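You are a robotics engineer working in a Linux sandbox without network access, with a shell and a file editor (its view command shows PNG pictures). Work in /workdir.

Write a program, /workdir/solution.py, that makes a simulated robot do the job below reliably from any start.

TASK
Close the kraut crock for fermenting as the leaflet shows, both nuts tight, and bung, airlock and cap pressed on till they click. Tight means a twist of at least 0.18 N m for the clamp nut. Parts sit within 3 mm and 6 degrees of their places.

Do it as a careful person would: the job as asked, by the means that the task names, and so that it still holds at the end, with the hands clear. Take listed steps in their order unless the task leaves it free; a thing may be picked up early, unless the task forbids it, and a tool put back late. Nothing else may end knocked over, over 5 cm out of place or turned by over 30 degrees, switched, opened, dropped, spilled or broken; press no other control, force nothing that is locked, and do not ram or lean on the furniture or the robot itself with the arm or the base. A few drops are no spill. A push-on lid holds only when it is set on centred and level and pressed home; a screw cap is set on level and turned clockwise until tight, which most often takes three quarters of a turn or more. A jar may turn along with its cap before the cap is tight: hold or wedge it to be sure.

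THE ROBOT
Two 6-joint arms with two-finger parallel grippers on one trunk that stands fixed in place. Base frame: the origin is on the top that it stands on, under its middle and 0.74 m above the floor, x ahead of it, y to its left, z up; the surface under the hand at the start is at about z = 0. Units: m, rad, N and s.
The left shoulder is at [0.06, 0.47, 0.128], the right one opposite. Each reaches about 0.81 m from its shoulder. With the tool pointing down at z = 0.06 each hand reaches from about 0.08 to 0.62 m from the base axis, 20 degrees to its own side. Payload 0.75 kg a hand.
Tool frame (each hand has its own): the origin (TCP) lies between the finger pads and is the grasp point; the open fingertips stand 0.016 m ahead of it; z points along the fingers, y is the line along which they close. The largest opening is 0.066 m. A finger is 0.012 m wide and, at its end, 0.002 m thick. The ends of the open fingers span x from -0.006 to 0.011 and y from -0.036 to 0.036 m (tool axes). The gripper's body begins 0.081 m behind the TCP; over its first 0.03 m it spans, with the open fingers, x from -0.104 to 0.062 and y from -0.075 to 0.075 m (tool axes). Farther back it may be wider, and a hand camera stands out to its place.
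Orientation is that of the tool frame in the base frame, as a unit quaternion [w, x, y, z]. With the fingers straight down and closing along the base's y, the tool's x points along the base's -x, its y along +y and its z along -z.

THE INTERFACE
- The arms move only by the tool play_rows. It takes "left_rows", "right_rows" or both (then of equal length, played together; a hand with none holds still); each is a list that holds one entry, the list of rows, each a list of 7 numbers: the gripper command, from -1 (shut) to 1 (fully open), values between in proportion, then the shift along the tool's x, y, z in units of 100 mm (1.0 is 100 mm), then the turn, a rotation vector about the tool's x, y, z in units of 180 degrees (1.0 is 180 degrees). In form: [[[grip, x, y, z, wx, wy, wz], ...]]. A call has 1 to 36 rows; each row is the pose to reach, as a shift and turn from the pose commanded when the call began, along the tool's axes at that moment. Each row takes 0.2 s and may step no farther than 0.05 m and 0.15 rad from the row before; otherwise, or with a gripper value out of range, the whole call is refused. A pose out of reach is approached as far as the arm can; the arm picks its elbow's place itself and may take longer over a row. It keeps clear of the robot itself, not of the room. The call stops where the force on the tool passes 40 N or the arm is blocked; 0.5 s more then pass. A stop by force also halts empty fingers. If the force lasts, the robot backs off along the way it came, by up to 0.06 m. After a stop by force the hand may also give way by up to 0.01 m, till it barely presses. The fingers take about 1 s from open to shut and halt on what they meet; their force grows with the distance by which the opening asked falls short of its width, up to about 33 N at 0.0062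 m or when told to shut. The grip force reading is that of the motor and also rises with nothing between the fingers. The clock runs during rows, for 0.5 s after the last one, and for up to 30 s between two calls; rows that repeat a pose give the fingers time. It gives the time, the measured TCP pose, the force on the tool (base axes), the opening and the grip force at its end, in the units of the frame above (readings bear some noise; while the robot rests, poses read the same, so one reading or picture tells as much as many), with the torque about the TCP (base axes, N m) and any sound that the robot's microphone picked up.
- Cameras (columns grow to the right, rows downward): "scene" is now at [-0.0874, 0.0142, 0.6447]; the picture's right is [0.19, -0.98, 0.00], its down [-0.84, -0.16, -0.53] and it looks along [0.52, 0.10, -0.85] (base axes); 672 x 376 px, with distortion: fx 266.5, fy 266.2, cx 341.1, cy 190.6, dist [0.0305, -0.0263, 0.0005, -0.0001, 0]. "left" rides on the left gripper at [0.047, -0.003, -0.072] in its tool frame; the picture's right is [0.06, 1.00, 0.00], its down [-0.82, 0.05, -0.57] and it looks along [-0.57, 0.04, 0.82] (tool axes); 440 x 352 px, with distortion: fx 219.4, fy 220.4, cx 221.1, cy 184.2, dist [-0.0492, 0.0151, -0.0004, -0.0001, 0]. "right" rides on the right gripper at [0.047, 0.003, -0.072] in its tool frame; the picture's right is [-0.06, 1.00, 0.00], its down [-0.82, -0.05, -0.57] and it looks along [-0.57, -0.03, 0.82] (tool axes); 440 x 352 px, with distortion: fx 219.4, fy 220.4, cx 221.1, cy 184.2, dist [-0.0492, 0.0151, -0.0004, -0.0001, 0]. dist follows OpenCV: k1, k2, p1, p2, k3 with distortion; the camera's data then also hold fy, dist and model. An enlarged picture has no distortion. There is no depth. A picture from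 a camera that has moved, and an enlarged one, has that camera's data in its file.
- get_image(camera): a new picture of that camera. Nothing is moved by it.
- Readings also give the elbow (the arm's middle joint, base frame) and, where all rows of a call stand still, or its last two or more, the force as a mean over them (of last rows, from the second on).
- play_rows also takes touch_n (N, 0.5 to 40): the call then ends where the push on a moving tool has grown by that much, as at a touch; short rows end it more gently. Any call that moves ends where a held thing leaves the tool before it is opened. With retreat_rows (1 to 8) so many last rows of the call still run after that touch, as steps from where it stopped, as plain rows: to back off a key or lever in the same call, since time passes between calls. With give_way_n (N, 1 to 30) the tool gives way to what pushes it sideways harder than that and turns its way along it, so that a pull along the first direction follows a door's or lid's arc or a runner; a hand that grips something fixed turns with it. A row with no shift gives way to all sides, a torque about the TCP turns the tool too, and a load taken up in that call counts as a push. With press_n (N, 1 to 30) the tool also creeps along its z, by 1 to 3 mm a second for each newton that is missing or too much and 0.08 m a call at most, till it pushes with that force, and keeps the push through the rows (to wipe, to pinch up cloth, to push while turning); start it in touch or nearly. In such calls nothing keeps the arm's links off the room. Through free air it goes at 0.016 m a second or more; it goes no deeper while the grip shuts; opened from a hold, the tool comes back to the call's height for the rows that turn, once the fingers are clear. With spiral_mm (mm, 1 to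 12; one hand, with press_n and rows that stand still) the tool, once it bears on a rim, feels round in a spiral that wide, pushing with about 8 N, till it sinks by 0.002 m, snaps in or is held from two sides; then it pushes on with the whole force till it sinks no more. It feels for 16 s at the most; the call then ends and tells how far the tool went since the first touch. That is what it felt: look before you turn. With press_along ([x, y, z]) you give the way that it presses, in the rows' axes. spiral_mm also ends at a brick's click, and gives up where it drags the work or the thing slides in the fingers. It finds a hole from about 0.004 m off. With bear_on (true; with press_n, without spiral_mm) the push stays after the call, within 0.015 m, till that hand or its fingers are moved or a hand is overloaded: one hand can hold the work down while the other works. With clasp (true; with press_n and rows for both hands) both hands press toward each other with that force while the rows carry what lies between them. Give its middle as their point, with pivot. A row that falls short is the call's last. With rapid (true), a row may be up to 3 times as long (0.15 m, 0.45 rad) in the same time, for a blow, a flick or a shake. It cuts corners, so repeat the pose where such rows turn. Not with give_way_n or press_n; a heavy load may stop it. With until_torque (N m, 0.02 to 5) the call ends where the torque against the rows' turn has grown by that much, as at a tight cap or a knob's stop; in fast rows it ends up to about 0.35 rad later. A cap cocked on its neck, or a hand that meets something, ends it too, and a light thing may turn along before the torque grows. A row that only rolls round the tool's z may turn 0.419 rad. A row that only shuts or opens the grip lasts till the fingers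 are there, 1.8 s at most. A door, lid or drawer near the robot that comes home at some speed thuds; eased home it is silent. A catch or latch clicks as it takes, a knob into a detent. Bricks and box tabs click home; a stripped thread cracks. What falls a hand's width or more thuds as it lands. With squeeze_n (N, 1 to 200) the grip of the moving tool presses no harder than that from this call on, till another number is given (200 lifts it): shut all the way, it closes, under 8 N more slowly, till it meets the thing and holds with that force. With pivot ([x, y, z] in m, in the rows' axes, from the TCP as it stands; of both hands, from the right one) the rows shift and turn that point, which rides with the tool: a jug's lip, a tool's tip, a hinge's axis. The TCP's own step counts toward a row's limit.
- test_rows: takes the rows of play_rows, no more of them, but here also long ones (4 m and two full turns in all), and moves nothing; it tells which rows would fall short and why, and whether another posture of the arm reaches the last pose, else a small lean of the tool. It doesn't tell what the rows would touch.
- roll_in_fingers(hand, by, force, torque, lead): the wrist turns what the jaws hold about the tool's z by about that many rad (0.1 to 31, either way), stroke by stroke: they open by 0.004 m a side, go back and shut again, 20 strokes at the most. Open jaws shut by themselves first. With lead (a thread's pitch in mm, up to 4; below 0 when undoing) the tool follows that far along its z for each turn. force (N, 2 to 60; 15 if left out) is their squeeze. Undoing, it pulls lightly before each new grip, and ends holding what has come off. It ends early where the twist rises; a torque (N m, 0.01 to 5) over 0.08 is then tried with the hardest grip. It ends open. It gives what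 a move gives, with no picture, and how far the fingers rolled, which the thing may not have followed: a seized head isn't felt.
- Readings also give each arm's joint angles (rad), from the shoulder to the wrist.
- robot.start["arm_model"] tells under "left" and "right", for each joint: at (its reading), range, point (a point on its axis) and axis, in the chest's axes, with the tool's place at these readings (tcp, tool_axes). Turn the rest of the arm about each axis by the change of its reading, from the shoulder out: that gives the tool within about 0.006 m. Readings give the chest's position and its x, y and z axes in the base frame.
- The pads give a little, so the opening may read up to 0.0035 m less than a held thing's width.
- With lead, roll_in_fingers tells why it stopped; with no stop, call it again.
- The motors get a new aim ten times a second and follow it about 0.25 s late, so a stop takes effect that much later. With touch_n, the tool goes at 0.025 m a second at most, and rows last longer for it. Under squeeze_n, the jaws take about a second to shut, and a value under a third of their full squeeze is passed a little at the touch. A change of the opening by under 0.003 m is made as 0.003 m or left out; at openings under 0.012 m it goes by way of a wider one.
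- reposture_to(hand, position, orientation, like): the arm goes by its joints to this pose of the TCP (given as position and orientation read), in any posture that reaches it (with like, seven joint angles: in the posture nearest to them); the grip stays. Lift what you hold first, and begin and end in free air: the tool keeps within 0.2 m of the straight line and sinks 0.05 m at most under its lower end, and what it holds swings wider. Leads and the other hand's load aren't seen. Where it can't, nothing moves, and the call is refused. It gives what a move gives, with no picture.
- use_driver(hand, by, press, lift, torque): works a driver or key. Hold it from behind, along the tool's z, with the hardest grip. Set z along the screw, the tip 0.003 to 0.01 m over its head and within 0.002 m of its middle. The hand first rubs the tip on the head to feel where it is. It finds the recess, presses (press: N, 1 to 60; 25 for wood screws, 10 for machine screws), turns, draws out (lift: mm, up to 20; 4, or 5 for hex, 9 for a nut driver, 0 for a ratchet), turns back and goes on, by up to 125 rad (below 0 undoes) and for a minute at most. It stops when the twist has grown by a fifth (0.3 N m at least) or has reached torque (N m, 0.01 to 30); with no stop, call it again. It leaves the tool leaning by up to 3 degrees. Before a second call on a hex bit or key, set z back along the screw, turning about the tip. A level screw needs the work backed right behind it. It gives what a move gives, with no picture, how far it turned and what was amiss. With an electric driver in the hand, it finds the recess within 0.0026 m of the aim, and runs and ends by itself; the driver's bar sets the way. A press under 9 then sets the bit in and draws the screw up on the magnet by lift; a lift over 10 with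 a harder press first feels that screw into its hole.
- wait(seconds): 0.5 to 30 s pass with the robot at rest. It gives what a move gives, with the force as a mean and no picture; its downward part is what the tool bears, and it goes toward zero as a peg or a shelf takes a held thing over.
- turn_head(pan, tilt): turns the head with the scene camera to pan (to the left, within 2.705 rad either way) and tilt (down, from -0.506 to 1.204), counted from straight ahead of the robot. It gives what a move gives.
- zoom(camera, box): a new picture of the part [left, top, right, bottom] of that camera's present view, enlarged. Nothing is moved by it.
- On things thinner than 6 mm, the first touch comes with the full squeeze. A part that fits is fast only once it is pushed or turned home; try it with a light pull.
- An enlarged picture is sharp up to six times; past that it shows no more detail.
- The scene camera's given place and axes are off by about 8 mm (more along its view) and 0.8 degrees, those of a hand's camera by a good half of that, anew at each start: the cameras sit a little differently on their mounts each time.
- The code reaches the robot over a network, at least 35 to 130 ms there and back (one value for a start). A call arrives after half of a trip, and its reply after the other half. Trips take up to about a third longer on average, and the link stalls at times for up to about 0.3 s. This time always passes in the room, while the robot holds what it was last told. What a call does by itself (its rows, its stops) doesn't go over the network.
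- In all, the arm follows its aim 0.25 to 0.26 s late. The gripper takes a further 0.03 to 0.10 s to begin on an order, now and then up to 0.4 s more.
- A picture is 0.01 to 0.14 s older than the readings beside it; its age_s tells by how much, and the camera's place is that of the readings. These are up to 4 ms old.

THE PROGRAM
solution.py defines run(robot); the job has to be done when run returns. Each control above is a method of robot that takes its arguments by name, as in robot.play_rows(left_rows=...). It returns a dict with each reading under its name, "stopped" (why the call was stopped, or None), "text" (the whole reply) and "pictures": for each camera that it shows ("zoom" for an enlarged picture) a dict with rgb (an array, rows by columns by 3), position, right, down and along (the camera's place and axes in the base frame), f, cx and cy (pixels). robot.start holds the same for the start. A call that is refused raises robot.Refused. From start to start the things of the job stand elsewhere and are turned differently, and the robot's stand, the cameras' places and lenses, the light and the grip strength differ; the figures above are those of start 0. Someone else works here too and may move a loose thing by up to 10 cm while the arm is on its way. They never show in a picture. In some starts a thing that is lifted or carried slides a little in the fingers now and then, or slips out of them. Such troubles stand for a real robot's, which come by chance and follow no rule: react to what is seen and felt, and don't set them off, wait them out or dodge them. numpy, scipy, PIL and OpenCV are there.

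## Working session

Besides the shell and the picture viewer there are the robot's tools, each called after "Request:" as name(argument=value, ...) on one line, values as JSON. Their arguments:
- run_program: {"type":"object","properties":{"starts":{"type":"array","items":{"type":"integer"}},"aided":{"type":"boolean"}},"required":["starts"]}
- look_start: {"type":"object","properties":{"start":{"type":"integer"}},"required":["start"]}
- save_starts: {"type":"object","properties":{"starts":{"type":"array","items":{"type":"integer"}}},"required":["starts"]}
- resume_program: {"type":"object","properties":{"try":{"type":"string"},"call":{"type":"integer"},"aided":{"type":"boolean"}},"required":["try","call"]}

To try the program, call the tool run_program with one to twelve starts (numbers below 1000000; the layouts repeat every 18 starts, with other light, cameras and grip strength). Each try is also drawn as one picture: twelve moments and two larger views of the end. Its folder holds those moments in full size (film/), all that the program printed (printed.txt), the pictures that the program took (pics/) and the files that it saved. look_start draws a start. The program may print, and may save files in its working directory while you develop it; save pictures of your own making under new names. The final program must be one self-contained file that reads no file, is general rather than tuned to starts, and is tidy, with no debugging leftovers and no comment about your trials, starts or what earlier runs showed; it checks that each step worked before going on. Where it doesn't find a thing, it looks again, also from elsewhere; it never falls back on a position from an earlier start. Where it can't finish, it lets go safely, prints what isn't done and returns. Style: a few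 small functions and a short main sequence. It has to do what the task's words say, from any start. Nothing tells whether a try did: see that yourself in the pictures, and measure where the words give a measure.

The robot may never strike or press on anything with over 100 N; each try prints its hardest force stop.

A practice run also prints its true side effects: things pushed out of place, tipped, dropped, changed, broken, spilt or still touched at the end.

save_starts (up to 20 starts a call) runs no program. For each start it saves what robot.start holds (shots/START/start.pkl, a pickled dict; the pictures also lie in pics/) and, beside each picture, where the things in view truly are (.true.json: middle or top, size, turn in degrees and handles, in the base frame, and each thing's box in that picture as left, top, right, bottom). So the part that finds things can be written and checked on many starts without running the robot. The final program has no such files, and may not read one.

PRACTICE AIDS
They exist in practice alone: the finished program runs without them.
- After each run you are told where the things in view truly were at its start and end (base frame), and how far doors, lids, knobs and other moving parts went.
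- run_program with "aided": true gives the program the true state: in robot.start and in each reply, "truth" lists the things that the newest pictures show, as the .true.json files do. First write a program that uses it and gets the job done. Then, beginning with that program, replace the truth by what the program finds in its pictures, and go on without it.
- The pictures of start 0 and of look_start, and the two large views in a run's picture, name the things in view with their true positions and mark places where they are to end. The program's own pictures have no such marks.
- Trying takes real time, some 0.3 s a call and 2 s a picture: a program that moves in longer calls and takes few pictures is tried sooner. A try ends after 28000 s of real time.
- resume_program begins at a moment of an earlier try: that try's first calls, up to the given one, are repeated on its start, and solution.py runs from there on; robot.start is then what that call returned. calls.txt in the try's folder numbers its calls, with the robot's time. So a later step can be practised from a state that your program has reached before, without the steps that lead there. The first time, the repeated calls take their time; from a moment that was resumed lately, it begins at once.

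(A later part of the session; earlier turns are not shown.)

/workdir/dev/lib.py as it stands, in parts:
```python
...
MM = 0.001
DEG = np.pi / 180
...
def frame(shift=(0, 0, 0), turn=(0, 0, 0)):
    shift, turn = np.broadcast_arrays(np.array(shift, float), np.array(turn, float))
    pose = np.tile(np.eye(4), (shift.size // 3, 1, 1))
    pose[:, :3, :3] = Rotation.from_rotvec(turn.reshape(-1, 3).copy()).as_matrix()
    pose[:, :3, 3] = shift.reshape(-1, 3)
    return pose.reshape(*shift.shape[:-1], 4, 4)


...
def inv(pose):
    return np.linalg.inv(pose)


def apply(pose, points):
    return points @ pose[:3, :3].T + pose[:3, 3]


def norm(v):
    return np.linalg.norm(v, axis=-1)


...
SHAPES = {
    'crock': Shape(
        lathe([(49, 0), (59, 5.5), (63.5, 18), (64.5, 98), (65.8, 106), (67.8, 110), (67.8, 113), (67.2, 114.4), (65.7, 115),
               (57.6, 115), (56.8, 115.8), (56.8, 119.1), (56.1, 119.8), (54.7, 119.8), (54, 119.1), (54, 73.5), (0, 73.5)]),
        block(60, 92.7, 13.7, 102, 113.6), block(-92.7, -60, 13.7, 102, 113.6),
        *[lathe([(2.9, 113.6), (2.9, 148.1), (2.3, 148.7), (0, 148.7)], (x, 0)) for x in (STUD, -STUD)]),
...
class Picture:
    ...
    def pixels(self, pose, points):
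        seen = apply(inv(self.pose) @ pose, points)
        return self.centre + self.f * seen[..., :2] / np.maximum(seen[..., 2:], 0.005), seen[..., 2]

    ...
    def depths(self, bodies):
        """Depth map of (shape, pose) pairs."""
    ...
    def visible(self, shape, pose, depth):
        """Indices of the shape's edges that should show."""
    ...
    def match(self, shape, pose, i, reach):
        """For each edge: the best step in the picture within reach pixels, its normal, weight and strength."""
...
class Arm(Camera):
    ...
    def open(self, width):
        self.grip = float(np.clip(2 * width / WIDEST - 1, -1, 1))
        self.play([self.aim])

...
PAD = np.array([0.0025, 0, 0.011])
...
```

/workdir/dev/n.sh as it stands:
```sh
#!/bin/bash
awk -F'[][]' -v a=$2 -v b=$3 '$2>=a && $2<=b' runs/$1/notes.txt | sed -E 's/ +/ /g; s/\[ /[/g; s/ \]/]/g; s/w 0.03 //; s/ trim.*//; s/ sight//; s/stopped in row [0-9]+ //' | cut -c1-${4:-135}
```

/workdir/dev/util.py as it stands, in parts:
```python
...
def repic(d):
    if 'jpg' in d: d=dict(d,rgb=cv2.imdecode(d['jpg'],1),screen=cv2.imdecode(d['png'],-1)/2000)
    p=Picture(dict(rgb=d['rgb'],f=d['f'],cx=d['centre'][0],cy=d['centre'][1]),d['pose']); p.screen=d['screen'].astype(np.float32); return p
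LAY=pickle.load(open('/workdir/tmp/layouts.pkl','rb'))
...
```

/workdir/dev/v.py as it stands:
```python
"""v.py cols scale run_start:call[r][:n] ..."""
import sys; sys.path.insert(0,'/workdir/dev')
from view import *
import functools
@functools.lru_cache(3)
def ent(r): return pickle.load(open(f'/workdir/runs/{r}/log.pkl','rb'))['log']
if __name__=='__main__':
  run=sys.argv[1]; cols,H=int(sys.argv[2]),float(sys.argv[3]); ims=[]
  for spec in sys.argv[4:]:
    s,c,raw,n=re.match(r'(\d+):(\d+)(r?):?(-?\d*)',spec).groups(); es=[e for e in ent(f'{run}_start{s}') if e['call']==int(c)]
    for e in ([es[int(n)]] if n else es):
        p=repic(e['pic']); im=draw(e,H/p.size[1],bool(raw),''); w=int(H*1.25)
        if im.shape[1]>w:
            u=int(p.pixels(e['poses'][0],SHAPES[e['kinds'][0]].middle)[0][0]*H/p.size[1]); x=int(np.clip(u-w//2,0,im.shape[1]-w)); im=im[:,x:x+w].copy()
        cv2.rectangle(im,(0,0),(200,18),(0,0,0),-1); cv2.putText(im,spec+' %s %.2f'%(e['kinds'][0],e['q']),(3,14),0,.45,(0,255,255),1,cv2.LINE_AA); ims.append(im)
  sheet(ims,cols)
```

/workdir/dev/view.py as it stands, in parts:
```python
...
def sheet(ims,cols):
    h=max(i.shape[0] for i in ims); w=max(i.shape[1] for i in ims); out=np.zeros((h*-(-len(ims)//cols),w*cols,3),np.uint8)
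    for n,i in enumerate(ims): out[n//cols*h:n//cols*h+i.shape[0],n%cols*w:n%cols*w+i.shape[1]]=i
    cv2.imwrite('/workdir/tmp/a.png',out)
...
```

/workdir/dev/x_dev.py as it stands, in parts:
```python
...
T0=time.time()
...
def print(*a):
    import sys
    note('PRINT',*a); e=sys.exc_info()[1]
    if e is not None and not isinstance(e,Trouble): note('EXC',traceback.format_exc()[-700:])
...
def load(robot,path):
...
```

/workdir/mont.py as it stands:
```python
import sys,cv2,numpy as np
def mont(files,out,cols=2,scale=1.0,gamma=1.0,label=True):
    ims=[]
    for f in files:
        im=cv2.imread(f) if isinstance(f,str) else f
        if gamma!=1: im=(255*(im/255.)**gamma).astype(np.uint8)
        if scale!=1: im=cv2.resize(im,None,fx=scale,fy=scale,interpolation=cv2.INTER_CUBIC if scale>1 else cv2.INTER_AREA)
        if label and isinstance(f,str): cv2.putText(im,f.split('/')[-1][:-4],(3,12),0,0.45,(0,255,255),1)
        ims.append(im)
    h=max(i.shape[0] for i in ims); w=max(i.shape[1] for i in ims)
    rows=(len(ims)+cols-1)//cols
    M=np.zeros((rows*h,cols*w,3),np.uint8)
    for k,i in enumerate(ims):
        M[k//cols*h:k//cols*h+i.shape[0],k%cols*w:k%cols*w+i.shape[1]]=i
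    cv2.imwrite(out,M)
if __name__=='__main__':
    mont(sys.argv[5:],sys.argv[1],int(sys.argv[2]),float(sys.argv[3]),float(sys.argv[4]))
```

```bash
cd /workdir && dev/n.sh 038_start39 137 600 150
```

```text
[160] picked stone left cost 1.1 lean 10 w 14.9 [0.2 0.2 -3.1 1. 0.2 -0.3]
[165] stone l 0.76 0.79 own 0.83/0.82 [2.1 28.6 146.4] true [1.6 28.4 146.] 1 mis [2.3 52.8 3.]
[169] stone l 0.74 0.76 own 0.94/0.79 [-0. 31. 144.] true [-0.8 31.1 144.] 1 mis [1.4 50.4 0.8]
[176] stone l 0.71 0.8 own 0.97/0.94 [-1.4 29.8 127.7] true [-1.7 30. 128.] 2 mis [1.4 34.1 1.3]
[179] stone l 0.57 0.75 own 0.88/0.80 [-0.7 29.8 97.6] true [-0.6 29.1 98.] 1 mis [0.8 4.1 0.4]
[194] stone l 0.66 0.8 own 0.88/0.91 [-0.6 29.5 93.7] true [-0.7 30.1 94.] 0 mis [0.6 0.1 0.4]
[194] == saved stone1 478 s cpu 68
[220] picked stone left cost 4.9 lean 30 w 14.9 [0.8 0.1 -3.3 0. -0.3 -0.4]
[250] picked stone left cost 2.0 lean 11 w 14.9 [0.1 0.3 -3.2 -0.2 -0. 0.4]
[255] stone l 0.66 0.79 own 0.68/0.62 [-0.9 -29.2 150.5] true [-1.6 -28.4 150.] 1 mis [1. 57. 1.]
[258] stone l 0.67 0.78 own 0.55/0.69 [0.5 -28.1 141.3] true [-0.7 -27.3 141.] 0 mis [1.5 47.8 0.4]
[267] stone l 0.73 0.82 own 0.69/0.87 [-1.3 -29.4 127.8] true [-2.4 -29.5 127.] 0 mis [1.3 34.3 1.1]
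[270] stone l 0.62 0.8 own 0.81/0.81 [-1.7 -30.4 107.5] true [-2.3 -30.5 107.] 0 mis [1.9 14. 0.6]
[287] stone l 0.67 0.8 own 0.75/0.92 [-0.1 -33.5 94.4] true [0.1 -33.2 94.] 0 mis [3.9 0.8 1.]
[287] PRINT trying again: the stone does not sit right
[306] stone l 0.62 0.81 own 0.76/0.96 [0.2 -32.9 95.] true [0.1 -33.2 94.] 0 mis [3.3 1.4 0.4]
[323] picked stone left cost 2.7 lean 11 w 14.9 [-0.1 0.6 -0.2 -0.4 -0.3 0.]
[327] stone l 0.65 0.79 own 0.62/0.65 [-0.5 -27.5 146.2] true [-1.7 -27.4 146.] 1 mis [2.1 52.6 0.8]
[330] stone l 0.69 0.81 own 0.62/0.66 [-2.1 -30.3 142.1] true [-3.4 -29.6 142.] 0 mis [2.2 48.6 0.7]
[337] stone l 0.62 0.83 own 0.47/1.00 [0.8 -29. 137.7] true [-0.6 -28.3 138.] 1 mis [0.9 44.2 4.8]
[345] stone l 0.69 0.83 own 0.59/0.92 [-0.4 -30.5 138.5] true [-1.4 -29.4 139.] 6 mis [1. 44.9 1.7]
[354] stone l 0.62 0.81 own 0.64/0.91 [-1. -30.1 130.2] true [-2.4 -29.5 130.] 5 mis [1.2 36.6 0.4]
[357] stone l 0.55 0.8 own 0.76/0.76 [-2. -30.4 109.] true [-3.4 -29.6 108.] 6 mis [2.1 15.4 7.4]
[364] stone l 0.59 0.81 own 0.56/0.87 [-0.3 -30.4 103.2] true [-2.3 -30.5 103.] 0 mis [1. 9.6 1.]
[378] stone l 0.64 0.81 own 0.58/0.93 [-3.4 -31.9 94.4] true [-3.2 -31.6 94.] 0 mis [4.2 0.8 0.7]
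[378] PRINT trying again: the stone does not sit right
[396] stone l 0.67 0.81 own 0.44/0.96 [-3.3 -31.7 94.7] true [-3.2 -31.6 94.] 0 mis [4. 1.2 0.9]
[413] STOP (left hand): the held thing left the tool
[414] PRINT trying again: the arm was held up: (left hand): the held thing left the tool; the commanded pose is now the measured one
[435] stone l 0.69 0.66 own 0.41/0.44 [0.1 -24.6 93.2] true [-4. -32.7 94.] 0 mis [4.9 -0.3 0.7]
[451] picked stone left cost 2.5 lean 8 w 10.6 [-0.5 -1.2 -3.3 0. -0.1 -0.3]
[455] failed stone [6. 78. 4. 0. 6. 203. 12. 15.] [92. 309. 44. 1. 72. 264. 56. 37.]
[455] PRINT trying again: the stone is not seen at the crock
[487] PRINT trying again: the stone is not where it was
[514] picked stone left cost 3.0 lean 21 w 14.9 [0.2 -0.5 -2.2 -0.9 0.2 0.9]
[518] stone l 0.61 0.69 own 0.73/0.70 [0.3 -27.2 149.5] true [0.3 -27.2 149.] 0 mis [2.3 56. 0.6]
[521] stone l 0.6 0.67 own 0.83/0.74 [-0.6 -28.4 143.] true [-0.6 -28.3 142.] 1 mis [1.3 49.4 0.6]
[529] stone l 0.63 0.7 own 0.83/0.73 [-1.6 -30.5 128.5] true [-1.3 -30.4 128.] 0 mis [1.9 34.9 0.8]
[532] stone l 0.58 0.71 own 0.62/0.53 [-1.3 -30.5 107.2] true [-1.3 -30.4 106.] 1 mis [1.7 13.6 0.3]
[544] stone l 0.68 0.72 own 0.96/0.54 [-1.6 -29.8 93.1] true [-1.4 -29.4 91.] 0 mis [1.6 -0.5 0.9]
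[544] == saved stone2 1125 s cpu 157
[560] stone l 0.45 0.69 own 0.26/0.66 [0.1 24. 91.8] true [-1.4 -29.4 91.] 0 mis [5.5 -1.8 1.3]
[571] PRINT trying again: missed the stone
[595] PRINT trying again: missed the stone
```

```bash
cd /workdir && dev/n.sh 038_start20 130 354 150; echo; dev/n.sh 038_start33 125 441 150
```

```text
[153] picked stone left cost 1.1 lean 1 w 14.9 [0. 0.6 1. 0.2 -0. -0.]
[159] stone l 0.8 0.81 own 0.84/0.79 [-1.1 29. 148.6] true [-1. 29. 149.] 0 mis [1.3 55. 1.]
[162] stone l 0.79 0.82 own 0.90/0.78 [0.8 30.4 143.1] true [1. 30. 143.] 1 mis [1.2 49.5 0.5]
[172] stone l 0.83 0.8 own 0.97/0.76 [0.3 28.8 129.8] true [0. 29. 130.] 1 mis [0.8 36.2 0.4]
[175] stone l 0.78 0.8 own 1.00/0.46 [-0.9 28.3 109.] true [-1. 28. 109.] 1 mis [1.6 15.4 0.3]
[186] stone l 0.79 0.84 own 0.92/0.94 [2.5 30.9 93.9] true [2. 31. 94.] 0 mis [2.8 0.3 1.]
[186] PRINT trying again: the stone does not sit right
[202] stone l 0.69 0.81 own 0.94/0.86 [1.9 30.8 93.7] true [2. 31. 94.] 0 mis [2.3 0.2 1.6]
[202] == saved stone1 467 s cpu 67
[223] picked stone left cost 1.3 lean 9 w 14.6 [0.7 2. -1.1 0.3 -0.4 -0.4]
[227] stone l 0.7 0.8 own 0.74/0.82 [1.5 -29.8 150.8] true [1. -30. 151.] 1 mis [1.5 57.2 0.5]
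[230] stone l 0.64 0.8 own 0.57/0.74 [2. -27.4 141.9] true [2. -27. 142.] 0 mis [2.9 48.3 0.5]
[237] stone l 0.64 0.76 own 0.67/0.73 [1.2 -28.3 137.5] true [-0. -28. 138.] 0 mis [1.7 43.9 1.]
[246] stone l 0.72 0.75 own 0.79/0.68 [1.4 -28.2 127.] true [1. -28. 127.] 1 mis [1.9 33.5 1.2]
[249] stone l 0.66 0.79 own 0.90/0.92 [-0.3 -28.6 100.9] true [-1. -29. 101.] 1 mis [1. 7.4 0.6]
[267] stone l 0.71 0.82 own 0.56/0.88 [0.4 -28.9 94.2] true [1. -29. 94.] 0 mis [0.7 0.7 1.3]
[267] == saved stone2 602 s cpu 84
[283] stone l 0.72 0.83 own 0.92/0.95 [2.2 31.1 93.5] true [2. 31. 94.] 0 mis [2.7 -0.1 1.4]
[300] picked stone left cost 1.4 lean 2 w 14.9 [-0.1 -0. 2.9 0.1 0.6 0.2]
[304] stone l 0.82 0.8 own 0.92/0.82 [0.7 27.1 151.2] true [1. 27. 151.] 1 mis [2.6 57.6 1.2]
[307] stone l 0.79 0.82 own 0.93/0.88 [-0.3 29.3 142.4] true [0. 29. 142.] 1 mis [0.3 48.8 1.1]
[317] stone l 0.81 0.83 own 0.92/0.95 [-0.1 30.2 126.8] true [0. 30. 127.] 1 mis [0.7 33.3 0.6]
[320] stone l 0.73 0.77 own 0.87/0.00 [-1.4 29.1 105.7] true [-1. 29. 106.] 1 mis [1.5 12.2 0.5]
[339] stone l 0.75 0.81 own 0.99/0.93 [-1.5 29. 93.5] true [-2. 29. 94.] 0 mis [1.6 -0. 0.7]
[339] == saved chk1 739 s cpu 101
[354] stone l 0.74 0.82 own 0.95/0.88 [1. -29.2 94.2] true [-0. -29. 94.] 0 mis [1. 0.6 0.8]
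[354] == saved chk2 777 s cpu 108

[146] picked stone left cost 3.3 lean 20 w 14.7 [-0.2 0.6 1.9 0.4 0.3 0.5]
[150] stone l 0.67 0.73 own 0.67/0.30 [-0.9 30.3 151.] true [-0.6 29.1 148.] 0 mis [1.2 57.4 3.5]
[153] stone l 0.6 0.8 own 0.78/0.59 [-0.5 31.2 138.9] true [-0.6 29.1 136.] 3 mis [1.8 45.3 5.5]
[164] stone l 0.63 0.8 own 0.75/1.00 [-0.7 28.6 124.9] true [-0.3 27.2 123.] 3 mis [1.1 31.4 1.2]
[167] stone l 0.58 0.87 own 0.51/0.00 [-0.4 29.9 99.9] true [-0.4 28.2 98.] 3 mis [0.6 6.4 0.6]
[184] stone l 0.62 0.79 own 0.77/0.93 [-0.3 26.4 93.5] true [-1.2 26. 94.] 0 mis [3.1 -0. 1.]
[184] PRINT trying again: the stone does not sit right
[200] stone r 0.72 0.78 own 1.00/0.89 [-0.2 27. 94.2] true [-1.2 26. 94.] 0 mis [2.6 0.6 2.]
[200] == saved stone1 456 s cpu 66
[221] picked stone left cost 3.8 lean 1 w 14.7 [-0.1 0.4 0.3 -0. 0. 0.2]
[253] picked stone right cost 2.9 lean 19 w 14.7 [0.9 -0.5 2.7 -0.3 -0.4 1.3]
[260] stone r 0.74 0.81 own 0.81/0.61 [1.4 -29.5 150.4] true [0.7 -30.1 150.] 1 mis [1.4 56.9 0.7]
[263] stone r 0.72 0.81 own 0.86/0.64 [0.9 -28.7 145.2] true [0.6 -29.1 145.] 0 mis [1.2 51.7 0.5]
[271] stone r 0.65 0.82 own 0.74/0.72 [2. -30.1 130.6] true [1.7 -30. 130.] 0 mis [2.1 37. 0.5]
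[274] stone r 0.64 0.85 own 0.89/0.77 [2.5 -30.9 108.2] true [1.8 -31. 108.] 1 mis [2.9 14.7 1.]
[282] stone r 0.62 0.87 own 1.00/0.92 [1.9 -31. 103.3] true [0.8 -31.1 103.] 1 mis [2.4 9.7 0.9]
[287] stone r 0.65 0.86 own 0.99/1.00 [1.9 -30.6 102.3] true [1.8 -31. 102.] 1 mis [2.2 8.7 1.5]
[305] stone r 0.66 0.87 own 0.61/0.94 [-0.1 -33.3 94.7] true [-0.9 -33.4 94.] 0 mis [3.7 1.2 0.7]
[305] PRINT trying again: the stone does not sit right
[322] stone r 0.59 0.82 own 0.55/0.94 [-0.6 -33.1 94.8] true [-0.9 -33.4 94.] 0 mis [3.6 1.2 0.6]
[334] picked stone right cost 3.6 lean 18 w 14.5 [-3.2 8.5 -4. 7.6 3.4 0.2]
[338] stone r 0.69 0.73 own 0.64/0.35 [3.3 -31.4 153.5] true [3.9 -31.8 152.] 7 mis [3.8 59.9 1.3]
[342] stone r 0.73 0.76 own 0.69/0.41 [1.3 -30. 141.7] true [1.8 -31. 140.] 7 mis [1.4 48.1 0.7]
[350] stone r 0.69 0.78 own 0.71/0.60 [0.8 -29.5 127.8] true [1.7 -30. 126.] 7 mis [0.8 34.3 1.1]
[353] stone r 0.74 0.84 own 0.88/0.78 [1.8 -31.1 105.4] true [1.8 -31. 104.] 6 mis [2.4 11.8 7.8]
[364] stone r 0.63 0.86 own 0.75/0.91 [2.7 -31.1 94.6] true [1.8 -31. 94.] 0 mis [3.1 1. 0.7]
[364] PRINT trying again: the stone does not sit right
[381] stone r 0.62 0.83 own 0.76/0.96 [2.2 -31. 94.7] true [1.8 -31. 94.] 0 mis [2.7 1.1 1.]
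[392] picked stone right cost 3.6 lean 19 w 14.7 [1.1 -1.1 1.2 -0.4 0.3 0.5]
[396] stone r 0.77 0.81 own 0.97/0.71 [2.5 -30.8 145.9] true [1.8 -31. 145.] 0 mis [2.8 52.3 0.7]
[399] stone r 0.7 0.79 own 0.86/0.59 [1.2 -29. 141.4] true [0.6 -29.1 141.] 1 mis [1.3 47.9 0.5]
[408] stone r 0.63 0.8 own 0.57/0.68 [0.6 -30.1 128.7] true [0.7 -30.1 128.] 0 mis [0.8 35.2 0.7]
[411] stone r 0.67 0.83 own 0.92/0.93 [2.5 -31.4 110.6] true [1.9 -32. 110.] 1 mis [3.1 17. 0.7]
[418] stone r 0.69 0.85 own 0.82/1.00 [2.2 -30.4 103.6] true [1.8 -31. 103.] 2 mis [2.4 10.1 1.6]
[424] stone r 0.69 0.84 own 0.82/0.92 [1.6 -30. 102.8] true [0.7 -30.1 102.] 2 mis [1.7 9.3 2.]
[441] stone r 0.64 0.84 own 0.75/0.89 [2. -30.6 94.6] true [0.8 -31.1 94.] 0 mis [2.3 1.1 1.]
[441] == saved stone2 927 s cpu 127
```

```bash
cd /workdir && cat > dev/tr.py <<'E'
"""tr.py run kind a b : tool vs true part, in the crock's frame"""
import sys; sys.path.insert(0,'/workdir/dev')
from util import *
run,kind,a,b=sys.argv[1],sys.argv[2],int(sys.argv[3]),int(sys.argv[4]); C=None; T0=None
for m in pickle.load(open(f'/workdir/runs/{run}/log.pkl','rb'))['moves']:
    tr=m['reply'].get('truth') or []
    c=[t for t in tr if t['name']=='kraut crock']
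    if c: C=frame((*c[0]['centre'][:2],0),(0,0,c[0]['yaw']*DEG))
    if a<=m['call']<=b:
        if 'side' not in m: print(m['call'],m['name']); continue
        s=m['side']; r=m['reply']; I=lambda v,k=1e3,f='%d':' '.join(f%(round(x*k) if f=='%d' else x*k) for x in v)
        pad=apply(m['tool'],PAD)
        p=sorted([t for t in tr if t['name'].endswith(kind)],key=lambda t:norm(t['centre']-pad))[:1]
        print(m['call'],s[0],m['rows'],'pad',I(apply(inv(C),pad),1e3,'%.1f'),'| part',*[I(apply(inv(C),np.array(t['centre'])))+' y%d t%d'%(t['yaw'],t['tilt']) for t in p],'| aim-q',I(m['aim']-m['q']),'| F',I(r[s+'_force'],1),'w',I([r[s+'_grip_width']]),(r.get('stopped') or '')[-40:],r.get('heard') or '')
E
python3 dev/tr.py 038_start39 stone 268 286; echo; python3 dev/tr.py 038_start20 stone 173 186; echo;  python3 dev/tr.py 038_start33 stone 165 184
```

```text
268 l 7 pad 7.4 25.6 120.2 | part 2 31 107 y-98 t0 | aim-q 6 -10 -1 -7 -4 7 | F 2 -3 5 w 15  
271 l 2 pad 4.4 26.1 110.4 | part -1 30 98 y-97 t0 | aim-q -1 -50 -14 3 3 0 | F 18 -20 1 w 15  
272 l 15 pad 5.8 26.7 117.2 | part 1 31 105 y-97 t1 | aim-q 1 -30 -9 -3 1 2 | F 9 -8 2 w 15  
273 l 15 pad 7.9 25.6 116.4 | part 3 30 104 y-97 t1 | aim-q 3 -32 -3 -2 -2 5 | F 2 -4 -1 w 15  
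274 l 15 pad 6.4 25.7 116.0 | part 1 29 104 y-97 t1 | aim-q 2 -31 -3 -1 -4 2 | F 1 -1 -1 w 15  
275 l 15 pad 5.8 25.6 115.0 | part 1 29 103 y-97 t1 | aim-q 2 -30 -5 -3 -4 -2 | F -2 2 -4 w 15  
276 l 15 pad 7.1 26.3 116.4 | part 2 31 104 y-97 t1 | aim-q 1 -33 4 1 -9 -5 | F 1 -1 -1 w 15  
277 l 4 pad 6.9 26.2 106.9 | part 2 31 94 y-97 t0 | aim-q 1 -11 -2 0 -2 -5 | F -7 9 0 w 15  
278 l 4 pad 7.2 26.7 106.8 | part 2 31 94 y-97 t0 | aim-q 1 -3 -3 1 2 -5 | F -2 3 6 w 15  
279 l 4 pad 7.4 26.9 106.7 | part 2 31 94 y-97 t0 | aim-q 1 2 1 -1 -1 -4 | F 0 0 10 w 15  
280 l 4 pad 7.6 27.3 106.7 | part 3 32 94 y-97 t0 | aim-q 0 10 -3 1 5 -5 | F -4 4 9 w 15  
281 l 4 pad 7.9 27.5 106.7 | part 3 32 94 y-97 t1 | aim-q 1 17 -3 0 6 -4 | F 6 -8 18 w 15  
282 l 2 pad 8.2 27.8 106.8 | part 3 32 95 y-97 t0 | aim-q 2 -32 -3 -3 -4 3 | F 12 -13 3 w 15  
283 l 1 pad 8.3 28.1 106.8 | part 1 33 94 y-98 t0 | aim-q 2 -29 -8 -4 3 3 | F 13 -14 5 w 23  
284 l 6 pad 6.9 27.2 150.0 | part 0 33 94 y-98 t0 | aim-q 1 -11 -20 -2 3 4 | F -14 16 -8 w 23  
285 l 1 pad 7.1 27.3 150.2 | part 0 33 94 y-98 t0 | aim-q 2 -10 -20 -3 5 5 | F -10 13 -5 w 50  

173 l 8 pad 2.7 -33.4 117.4 | part 1 -28 110 y90 t1 | aim-q 1 -28 5 1 -7 3 | F 9 -13 4 w 15  
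176 l 2 pad 1.6 -34.1 111.1 | part -1 -29 104 y90 t1 | aim-q 1 -48 1 0 -5 4 | F 14 -23 2 w 15  
177 l 4 pad 1.0 -34.6 105.4 | part -1 -30 98 y90 t1 | aim-q 1 0 -11 1 5 4 | F 1 -1 3 w 15  
178 l 4 pad 0.4 -34.8 102.5 | part -2 -30 95 y90 t1 | aim-q 1 4 -13 0 5 4 | F -8 11 -1 w 15  
179 l 4 pad 0.4 -34.8 102.5 | part -2 -30 95 y90 t1 | aim-q 0 10 -11 1 2 4 | F 0 1 8 w 15  
180 l 4 pad 0.7 -34.9 102.0 | part -1 -30 94 y90 t0 | aim-q 2 15 -8 -1 0 4 | F -12 17 5 w 15  
181 l 2 pad 0.5 -35.4 101.8 | part -2 -31 95 y90 t0 | aim-q 2 -31 -4 0 -3 5 | F -2 6 -6 w 15  
182 l 1 pad 0.5 -35.9 102.1 | part -2 -31 94 y90 t0 | aim-q 3 -30 -6 0 -3 6 | F 3 -5 -1 w 23  
183 l 6 pad -0.7 -36.5 148.4 | part -2 -31 94 y90 t0 | aim-q 2 -44 -14 -2 3 -2 | F -1 3 -9 w 23  
184 l 1 pad -0.6 -36.3 151.4 | part -2 -31 94 y90 t0 | aim-q 2 -41 -8 -3 -1 -2 | F -4 4 -8 w 50  

165 l 7 pad -0.7 -24.5 107.5 | part 0 -28 98 y82 t3 | aim-q 2 -51 -1 4 -7 -1 | F 12 -24 1 w 15  
168 l 2 pad -0.5 -24.1 107.1 | part 0 -27 98 y82 t2 | aim-q 0 -53 0 10 -6 0 | F 12 -23 0 w 15  
169 l 15 pad -1.1 -24.1 111.8 | part -1 -27 102 y82 t2 | aim-q -1 -31 -5 5 -4 -2 | F 1 -2 -1 w 15  
170 l 15 pad -1.1 -23.9 109.0 | part -1 -27 100 y82 t2 | aim-q 0 -33 -8 3 0 1 | F 5 -9 1 w 15  
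171 l 15 pad -1.4 -24.1 111.7 | part -1 -27 102 y82 t2 | aim-q 0 -30 -8 0 -3 2 | F 2 -2 -3 w 15  
172 l 15 pad -0.2 -24.4 109.2 | part 0 -27 100 y82 t2 | aim-q 0 -32 -9 3 2 0 | F 2 -2 -2 w 15  
173 l 15 pad -1.4 -24.4 110.9 | part -1 -27 101 y82 t2 | aim-q 0 -30 -9 1 -1 4 | F 3 -4 -1 w 15  
174 l 4 pad -1.1 -24.6 106.1 | part -1 -27 96 y82 t3 | aim-q 0 -6 -10 1 1 2 | F -4 10 0 w 15  
175 l 4 pad -0.6 -24.1 105.1 | part -1 -27 96 y82 t2 | aim-q 0 -1 -10 1 4 6 | F 0 2 5 w 15  
176 l 4 pad -0.2 -24.2 104.3 | part 0 -27 95 y82 t0 | aim-q 1 5 -8 1 3 0 | F -8 14 3 w 15  
177 l 4 pad 0.2 -23.9 104.2 | part 0 -27 94 y82 t0 | aim-q 2 7 1 -2 -4 1 | F -10 17 4 w 15  
178 l 4 pad 0.2 -23.7 104.2 | part 0 -26 94 y82 t0 | aim-q 2 12 -3 -2 1 1 | F -3 4 11 w 15  
179 l 2 pad 0.2 -23.5 104.5 | part 1 -26 95 y82 t0 | aim-q -1 -32 -7 4 0 3 | F 5 -7 0 w 15  
180 l 1 pad 0.5 -23.5 104.7 | part 1 -26 94 y82 t0 | aim-q 0 -32 -7 2 1 4 | F -3 6 -4 w 23  
181 l 6 pad 0.0 -24.2 150.4 | part 1 -26 94 y82 t0 | aim-q -1 -47 -17 1 6 2 | F 1 0 -7 w 23  
182 l 1 pad 0.7 -24.1 152.8 | part 1 -26 94 y82 t0 | aim-q 0 -46 -11 2 4 3 | F 5 -10 -3 w 50  
```

```bash
cd /workdir && dev/n.sh 038_start27 485 612 150; echo ...; dev/n.sh 038_start27 612 690 150 | head -14; echo ...;  dev/n.sh 038_start27 800 910 150
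```

```text
[504] picked nut left cost 0.5 lean 10 w 26.8 [0.7 0.6 0.2 0. 0. -0.1]
[509] nut l 0.8 0.9 own 0.68/0.26 [77.8 0.4 166.2] true [77.1 2.7 168.] 0 mis [2.2 18.4 0.5]
[512] nut l 0.78 0.9 own 0.65/0.26 [79.7 -0.4 166.9] true [79.1 1.9 169.] 1 mis [0.5 19.1 0.7]
[523] nut l 0.82 0.88 own 0.63/0.26 [78.7 -0.3 154.8] true [78.1 1.8 156.] 1 mis [1.4 7. 0.2]
[526] nut l 0.58 0.57 own 0.77/0.04 [78. -0.9 156.1] true [74.1 -0.1 158.] 4 mis [2.2 8.3 4.1]
[530] nut l 0.66 0.78 own 0.75/0.28 [67.3 -0.7 162.5] true [69. 3. 165.] 2 mis [12.7 14.7 0.9]
[537] nut l 0.73 0.77 own 0.80/0.39 [79.5 1.4 159.1] true [81. 4.1 161.] 1 mis [1.5 11.3 0.2]
[544] nut l 0.73 0.73 own 0.82/0.27 [77.9 -2.5 146.5] true [80.2 -0.4 148.] 0 mis [3.2 -1.3 1.2]
[547] nut l 0.77 0.81 own 0.82/0.27 [77.3 -3.4 156.] true [78.3 -1.5 159.] 1 mis [4.3 8.2 1.3]
[550] nut l 0.73 0.79 own 0.79/0.24 [78.9 -2. 164.6] true [80.2 0.6 167.] 2 mis [2.2 16.8 0.4]
[558] nut l 0.79 0.79 own 0.81/0.26 [79.4 -0.7 159.9] true [81.1 1.7 162.] 2 mis [0.9 12.1 1.]
[569] nut l 0.77 0.77 own 0.82/0.27 [78.2 -2.3 146.5] true [80.2 -0.8 148.] 0 mis [3. -1.3 0.9]
[572] nut l 0.52 0.64 own 0.84/0.04 [76.6 -1.3 153.3] true [76.1 -0.3 155.] 3 mis [3.6 5.5 2.4]
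[582] nut l 0.59 0.36 own 0.85/0.04 [74.3 -3.7 162.4] true [69.9 -4.2 166.] 9 mis [6.8 14.6 6.8]
[586] nut l 0.48 0.44 own 0.75/0.11 [75.8 -1.2 157.8] true [73. -2.3 161.] 6 mis [4.3 10. 0.1]
[595] nut l 0.46 0.45 own 0.71/0.17 [73.9 -3.1 157.9] true [72. -1. 161.] 6 mis [6.9 10.1 0.5]
[610] nut l 0.56 0.65 own 0.84/0.31 [76.8 -4.5 149.3] true [77.3 -1.6 153.] 4 mis [5.5 1.5 2.6]
[611] PRINT trying again: the nut does not go in
...
[649] picked nut left cost 0.6 lean 10 w 26.8 [-1. 0.2 1.4 -0.3 -1.5 0.1]
[654] nut l 0.67 0.83 own 0.67/0.36 [78.3 -0.8 169.2] true [78.1 1.8 170.] 1 mis [1.9 21.4 0.5]
[658] nut l 0.75 0.84 own 0.77/0.30 [80.3 -0.3 162.9] true [80.1 2. 165.] 1 mis [0.5 15.1 2.4]
[670] nut l 0.74 0.86 own 0.68/0.36 [79.6 -2.7 146.7] true [80.2 1. 148.] 0 mis [2.7 -1.1 0.4]
[673] nut l 0.77 0.88 own 0.77/0.34 [78.9 -3.7 158.2] true [79.2 -0.5 160.] 1 mis [3.9 10.4 0.8]
[676] nut l 0.77 0.89 own 0.64/0.33 [78.2 -0.1 164.] true [79. 2.5 166.] 2 mis [1.8 16.2 1.6]
[684] nut l 0.8 0.88 own 0.76/0.30 [80.6 -0. 158.1] true [81. 2.7 160.] 1 mis [0.6 10.3 1.2]
...
[810] h 136.5 turn 310 T 0.06 dev [0.9 -0. 0.4] M [-0.05, 0.21, 0.06] lag6 3 [([374, 201, 143], -176, 0)]
[819] nut l 0.85 0.88 own 0.68/0.00 [80. -0.7 143.] true [80. -0.6 143.] 0 mis [0.7 -4.8 0.5]
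[826] h 135.7 turn 263 T 0.07 dev [-0.2 -0.2 -0.8] M [-0.13, 0.22, 0.08] lag6 5 [([373, 201, 143], -77, 0)]
[834] nut l 0.84 0.89 own 0.67/0.00 [80.1 -0.6 142.1] true [80. 0.4 143.] 0 mis [0.6 -5.7 0.7]
[835] == saved run1 1620 s cpu 210
[859] picked nut left cost 0.7 lean 10 w 26.8 [1.7 0.1 0.8 0. -0.3 -0.3]
[864] nut l 0.78 0.86 own 0.61/0.00 [-80.8 -0.8 165.8] true [-78. 0.6 168.] 0 mis [1.2 18. 0.7]
[867] nut l 0.77 0.84 own 0.60/0.08 [-80.7 -0.4 163.3] true [-78. 1.6 166.] 1 mis [0.8 15.5 0.4]
[878] nut l 0.74 0.86 own 0.63/0.00 [-82.4 -1.5 146.2] true [-80. 0.6 148.] 0 mis [2.8 -1.6 0.6]
[881] nut l 0.75 0.8 own 0.57/0.00 [-84. -2.8 155.7] true [-80.1 0.2 159.] 2 mis [4.8 7.9 0.4]
[884] nut l 0.85 0.81 own 0.76/0.08 [-80.3 -1.2 163.4] true [-76.1 2.3 167.] 2 mis [1.2 15.6 3.5]
[891] nut l 0.85 0.79 own 0.84/0.00 [-80.6 0. 159.2] true [-76.2 3.3 164.] 1 mis [0.6 11.4 0.7]
[900] nut l 0.83 0.84 own 0.80/0.20 [-80.9 -0.5 151.5] true [-76.1 2.3 157.] 2 mis [1. 3.7 0.1]
[907] failed nut [16. 1. 84. 0. 0. 14. 85. 263. 45. 41.] [76. 1. 99. 0. 0. 46. 140. 283. 46. 52.]
[907] PRINT trying again: the nut is not seen at the crock
```

```bash
cd /workdir && dev/n.sh 038_start40 716 990 150
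```

```text
[745] STOP (right hand): the force on the tool passed its limit at 50 N (the readings are from after the
[746] PRINT trying again: the arm was held up: (right hand): the force on the tool passed its limit at 50 N (the readings are from after the stop); th
[778] STOP (right hand): the force on the tool passed its limit at 48 N (the readings are from after the
[779] PRINT trying again: the arm was held up: (right hand): the force on the tool passed its limit at 48 N (the readings are from after the stop); th
[810] STOP (right hand): the force on the tool passed its limit at 46 N (the readings are from after the
[811] PRINT trying again: the arm was held up: (right hand): the force on the tool passed its limit at 46 N (the readings are from after the stop); th
[842] picked nut right cost 2.8 lean 30 w 26.7 [-0.1 0.6 0.5 0.3 0.3 0.1]
[847] nut r 0.75 0.88 own 0.54/0.55 [-80.5 -0.4 170.] true [-81.9 2.5 171.] 0 mis [0.6 22.2 0.2]
[851] nut r 0.75 0.87 own 0.64/0.53 [-78.5 0.5 167.7] true [-80.4 4.2 170.] 1 mis [1.5 19.9 0.6]
[864] nut r 0.75 0.87 own 0.58/0.13 [-80.2 -1.9 154.5] true [-81.9 2.5 156.] 1 mis [1.9 6.7 0.6]
[867] nut r 0.75 0.87 own 0.61/0.35 [-79.5 -0.4 164.5] true [-81. 2.9 166.] 0 mis [0.6 16.7 0.2]
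[869] nut r 0.75 0.87 own 0.58/0.46 [-79.8 -0.4 165.6] true [-81. 2.9 167.] 0 mis [0.5 17.8 0.2]
[881] nut r 0.76 0.86 own 0.59/0.17 [-80.7 -0.8 154.8] true [-81.9 2.5 156.] 1 mis [1. 7. 0.3]
[884] nut r 0.75 0.88 own 0.51/0.48 [-80.7 0.7 160.2] true [-82.7 4.4 162.] 0 mis [1. 12.4 0.5]
[887] nut r 0.75 0.86 own 0.52/0.39 [-80.4 -0. 162.2] true [-81.3 3.8 164.] 1 mis [0.4 14.4 0.6]
[901] nut r 0.74 0.87 own 0.59/0.20 [-80.6 -1.9 154.6] true [-81.9 2.5 156.] 1 mis [2. 6.8 1.1]
[904] nut r 0.74 0.87 own 0.56/0.29 [-79.3 -4.2 152.8] true [-80.1 -0.9 155.] 0 mis [4.2 5. 0.3]
[908] nut r 0.74 0.88 own 0.52/0.17 [-79.5 0.9 164.8] true [-80.3 5.8 166.] 1 mis [1.1 17. 0.7]
[923] nut r 0.77 0.89 own 0.62/0.29 [-80.9 -1.8 154.7] true [-82.2 2.8 156.] 1 mis [2. 6.9 0.9]
[924] PRINT trying again: the nut does not go in
[965] picked nut right cost 2.7 lean 20 w 26.7 [-0.5 0.2 2. -0.4 -0.2 -0.1]
[972] nut r 0.91 0.9 own 0.96/0.24 [-81.1 0.4 169.6] true [-81. -0.5 170.] 1 mis [1.1 21.8 0.7]
[975] nut r 0.92 0.9 own 0.97/0.08 [-81.3 -0.6 160.7] true [-81. -0.5 161.] 1 mis [1.4 12.9 0.3]
[984] nut r 0.94 0.9 own 0.94/0.09 [-80.6 -0.3 148.8] true [-81. -0.5 149.] 1 mis [0.6 1. 1.2]
```

```bash
cd /workdir && python3 dev/v.py 038 4 300 27:512:0 27:512r:0 27:512:1 27:523:0 27:867:0 27:867r:0 27:891:0 27:891:1 40:869:0 40:869r:0 40:975:0 40:975r:0
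```

```text
(no output)
```

View /workdir/tmp/a.png

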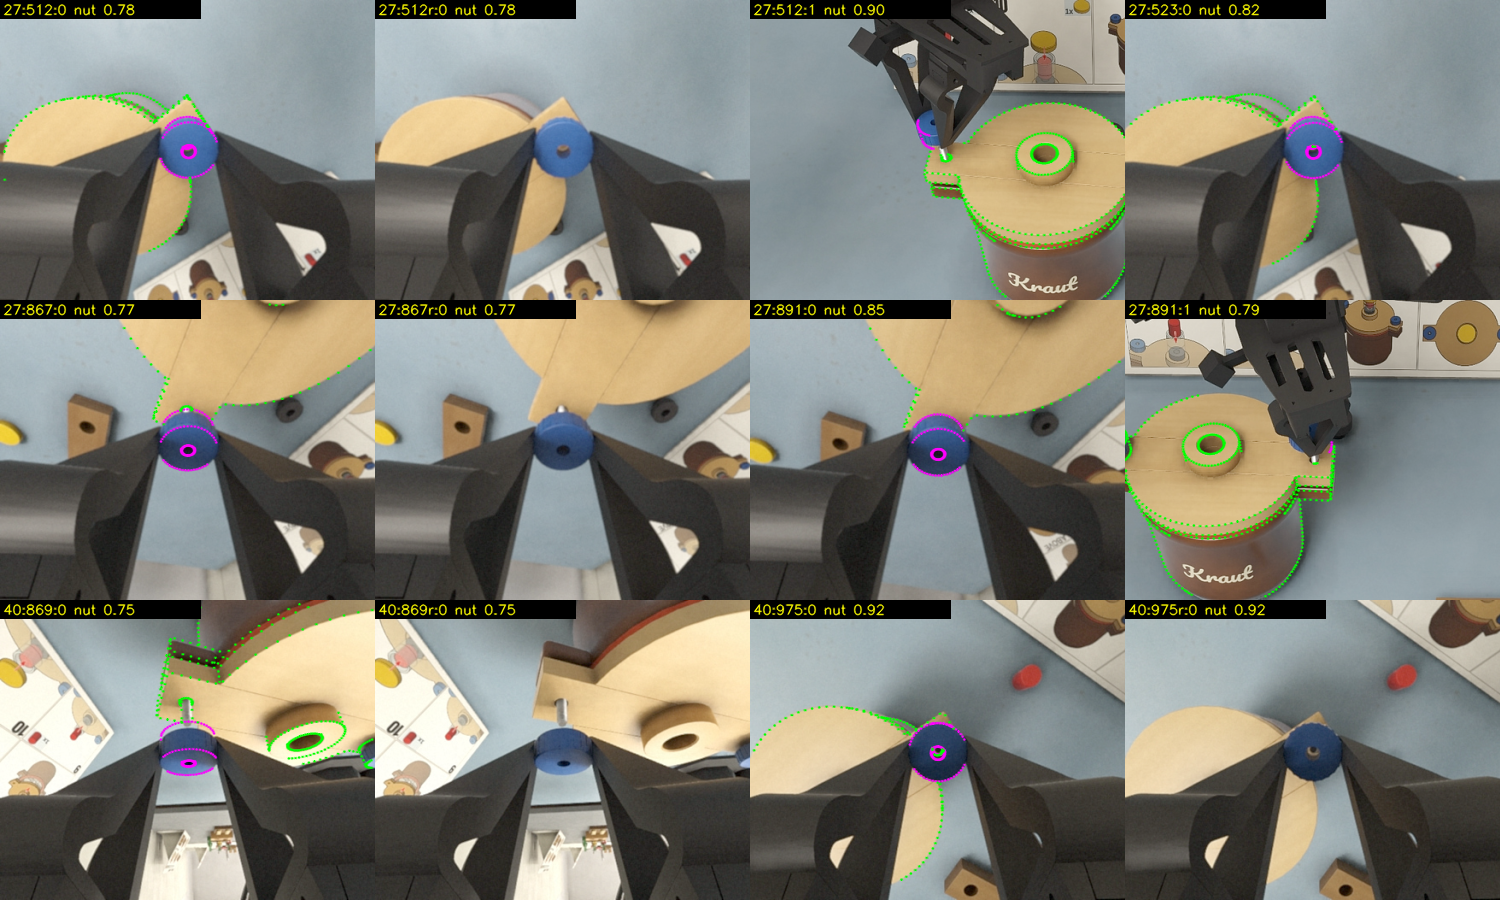

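```bash
cd /workdir && cat dev/view.py | head -40; cat > dev/z.py <<'E'
"""z.py run cols size radius_mm start:call[r]:n ... crops round first body"""
import sys; sys.path.insert(0,'/workdir/dev')
from v import *
run=sys.argv[1]; cols,H,R=int(sys.argv[2]),int(sys.argv[3]),float(sys.argv[4]); ims=[]
for spec in sys.argv[5:]:
    s,c,raw,n=re.match(r'(\d+):(\d+)(r?):?(-?\d*)',spec).groups(); es=[e for e in ent(f'{run}_start{s}') if e['call']==int(c)]
    for e in ([es[int(n)]] if n else es):
        p=repic(e['pic']); uv,z=p.pixels(e['poses'][0],SHAPES[e['kinds'][0]].middle); r=R*MM*p.f/float(z); k=H/2/r
        M=np.array([[k,0,H/2-k*uv[0]],[0,k,H/2-k*uv[1]]])
        im=cv2.warpAffine((255*(p.rgb[...,::-1]/255.)**.65).astype(np.uint8),M,(H,H),flags=cv2.INTER_CUBIC)
        if not raw:
            B=[(SHAPES[a],T) for a,T in zip(e['kinds'],e['poses'])]; D=p.depths(B)
            for j,(sh,T) in enumerate(B):
                for u,v in p.pixels(T,sh.points[p.visible(sh,T,D)])[0]@M[:,:2].T+M[:,2]: cv2.circle(im,(int(u*8),int(v*8)),8,(0,255,0) if j else (255,0,255),-1,cv2.LINE_AA,3)
        cv2.putText(im,spec,(3,14),0,.45,(0,255,255),1,cv2.LINE_AA); ims.append(im)
sheet(ims,cols)
E
python3 dev/z.py 038 4 340 22 40:869:0 40:869r:0 40:869:1 40:869r:1 27:867:0 27:867r:0 27:512:1 27:512r:1
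```

```text
"""view.py run cols scale call[r][:n] ... : overlays of logged measurements (n: index among that call's entries)"""
import sys; sys.path.insert(0,'/workdir/dev')
from util import *
import os,re
def entries(run): return pickle.load(open(glob.glob(f'/workdir/runs/{run}*/log.pkl')[0],'rb'))['log']
def draw(e,scale,raw=False,label=''):
    pic=repic(e['pic']); im=cv2.resize((255*(pic.rgb[...,::-1]/255.)**.7).astype(np.uint8),None,fx=scale,fy=scale,interpolation=cv2.INTER_CUBIC if scale>1 else cv2.INTER_AREA)
    bodies=[(SHAPES[k],p) for k,p in zip(e['kinds'],e['poses'])]; D=pic.depths(bodies)
    for n,(sh,T) in enumerate([] if raw else bodies):
        for u,v in (pic.pixels(T,sh.points[pic.visible(sh,T,D)])[0]+.5)*scale-.5: cv2.circle(im,(int(round(u*8)),int(round(v*8))),5,(255,0,255) if n==0 else (0,255,0),-1,cv2.LINE_AA,3)
    cv2.putText(im,label+' %s %.2f'%(e['kinds'][0],e['q']),(3,14),0,.45,(0,255,255),1,cv2.LINE_AA); return im
def sheet(ims,cols):
    h=max(i.shape[0] for i in ims); w=max(i.shape[1] for i in ims); out=np.zeros((h*-(-len(ims)//cols),w*cols,3),np.uint8)
    for n,i in enumerate(ims): out[n//cols*h:n//cols*h+i.shape[0],n%cols*w:n%cols*w+i.shape[1]]=i
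    cv2.imwrite('/workdir/tmp/a.png',out)
if __name__=='__main__':
    if os.path.exists('/workdir/tmp/a.png'): os.remove('/workdir/tmp/a.png')
    run,cols,scale=sys.argv[1],int(sys.argv[2]),float(sys.argv[3]); L=entries(run); ims=[]
    for spec in sys.argv[4:]:
        c,raw,n=re.match(r'(\d+)(r?):?(\d*)',spec).groups(); es=[e for e in L if e['call']==int(c)]
        ims+=[draw(e,scale,bool(raw),spec) for e in ([es[int(n)]] if n else es)]
    sheet(ims,cols)
```

View /workdir/tmp/a.png

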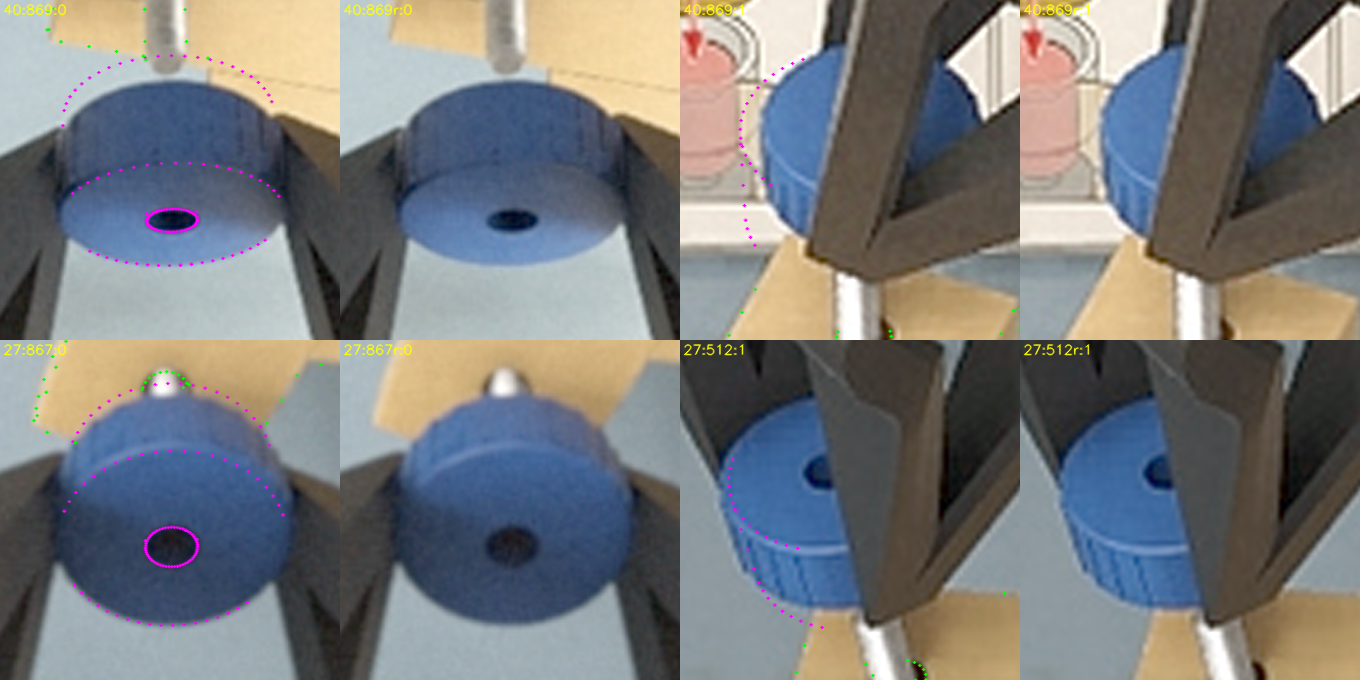

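```bash
cd /workdir && python3 - <<'E'
import sys; sys.path.insert(0,'dev')
from util import *
for t in LAY[0]: print(t['name'],t.get('size'),t['centre'][2],{k:v for k,v in t.items() if k not in('name','size','centre','box','yaw','tilt')})
E
grep -h "sight nut" runs/038_start{18,20,28,47}/notes.txt | head -60 | awk '{print $1,$4,$8}' | tr '\n' ' '
```

```text
kraut crock [0.188, 0.133, 0.149] 0.075 {'foot_top_z': [0.0, 0.149]}
pressing grid [0.102, 0.102, 0.038] 0.019 {'foot_top_z': [0.0, 0.038]}
weight stone [0.098, 0.041, 0.031] 0.016 {'foot_top_z': [0.0, 0.031]}
weight stone [0.098, 0.041, 0.031] 0.016 {'foot_top_z': [0.0, 0.031]}
rubber seal [0.132, 0.132, 0.008] 0.004 {'foot_top_z': [0.0, 0.008]}
crock lid [0.188, 0.138, 0.026] 0.013 {'foot_top_z': [0.0, 0.026]}
airlock bell [0.022, 0.022, 0.029] 0.015 {'foot_top_z': [0.0, 0.029]}
clamp nut [0.028, 0.028, 0.015] 0.008 {'foot_top_z': [0.0, 0.015]}
clamp nut [0.028, 0.028, 0.015] 0.008 {'foot_top_z': [0.0, 0.015]}
rubber bung [0.03, 0.03, 0.023] 0.012 {'foot_top_z': [0.0, 0.023]}
airlock cup [0.033, 0.033, 0.059] 0.017 {'foot_top_z': [0.0, 0.033]}
dust cap [0.04, 0.04, 0.011] 0.006 {'foot_top_z': [0.0, 0.011]}
airlock holder [0.12, 0.05, 0.024] 0.012 {'foot_top_z': [0.0, 0.024]}
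kraut crock leaflet [0.42, 0.193, 0.265] 0.133 {'foot_top_z': [0.0, 0.265]}
[435] l 0.95/0.57 [438] l 0.91/0.53 [447] l 0.90/0.62 [459] l 0.96/0.71 [465] l 0.74/0.52 [482] l 0.73/0.59 [498] l 0.69/0.64 [514] l 0.68/0.66 [531] l 0.65/0.61 [550] l 0.70/0.63 [567] l 0.69/0.58 [582] l 0.68/0.68 [611] l 0.76/0.00 [614] l 0.69/0.00 [623] l 0.71/0.00 [630] l 0.70/0.57 [636] l 0.65/0.07 [655] l 0.60/0.00 [672] l 0.60/0.00 [690] l 0.55/0.00 [707] l 0.64/0.00 [727] l 0.61/0.00 [747] l 0.62/0.00 [764] l 0.60/0.00 [778] l 0.68/0.49 [790] l 0.68/0.52 [802] l 0.68/0.48 [814] l 0.67/0.46 [826] l 0.69/0.46 [841] l 0.71/0.38 [853] l 0.68/0.49 [865] l 0.68/0.44 [879] l 0.71/0.44 [891] l 0.68/0.48 [904] l 0.70/0.51 [916] l 0.71/0.48 [940] l 0.67/0.56 [954] l 0.68/0.59 [967] l 0.69/0.62 [979] l 0.69/0.46 [991] l 0.70/0.58 [1003] l 0.70/0.55 [1016] l 0.70/0.61 [1028] l 0.70/0.51 [1042] l 0.68/0.54 [1055] l 0.71/0.48 [1067] l 0.69/0.51 [1091] l 0.67/0.59 [1102] l 0.69/0.53 [1114] l 0.67/0.54 [512] l 0.76/0.67 [515] l 0.76/0.57 [521] l 0.73/0.70 [528] l 0.79/0.84 [534] l 0.76/0.42 [554] l 0.77/0.00 [570] l 0.70/0.00 [587] l 0.75/0.00 [605] l 0.71/0.00 [625] l 0.75/0.00 
```

```bash
cd /workdir && python3 dev/z.py 038 4 340 22 18:435r:1 18:465r:1 18:465:1 18:778r:1 18:465r:0 18:465:0 40:904r:0 40:904r:1
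```

```text
(no output)
```

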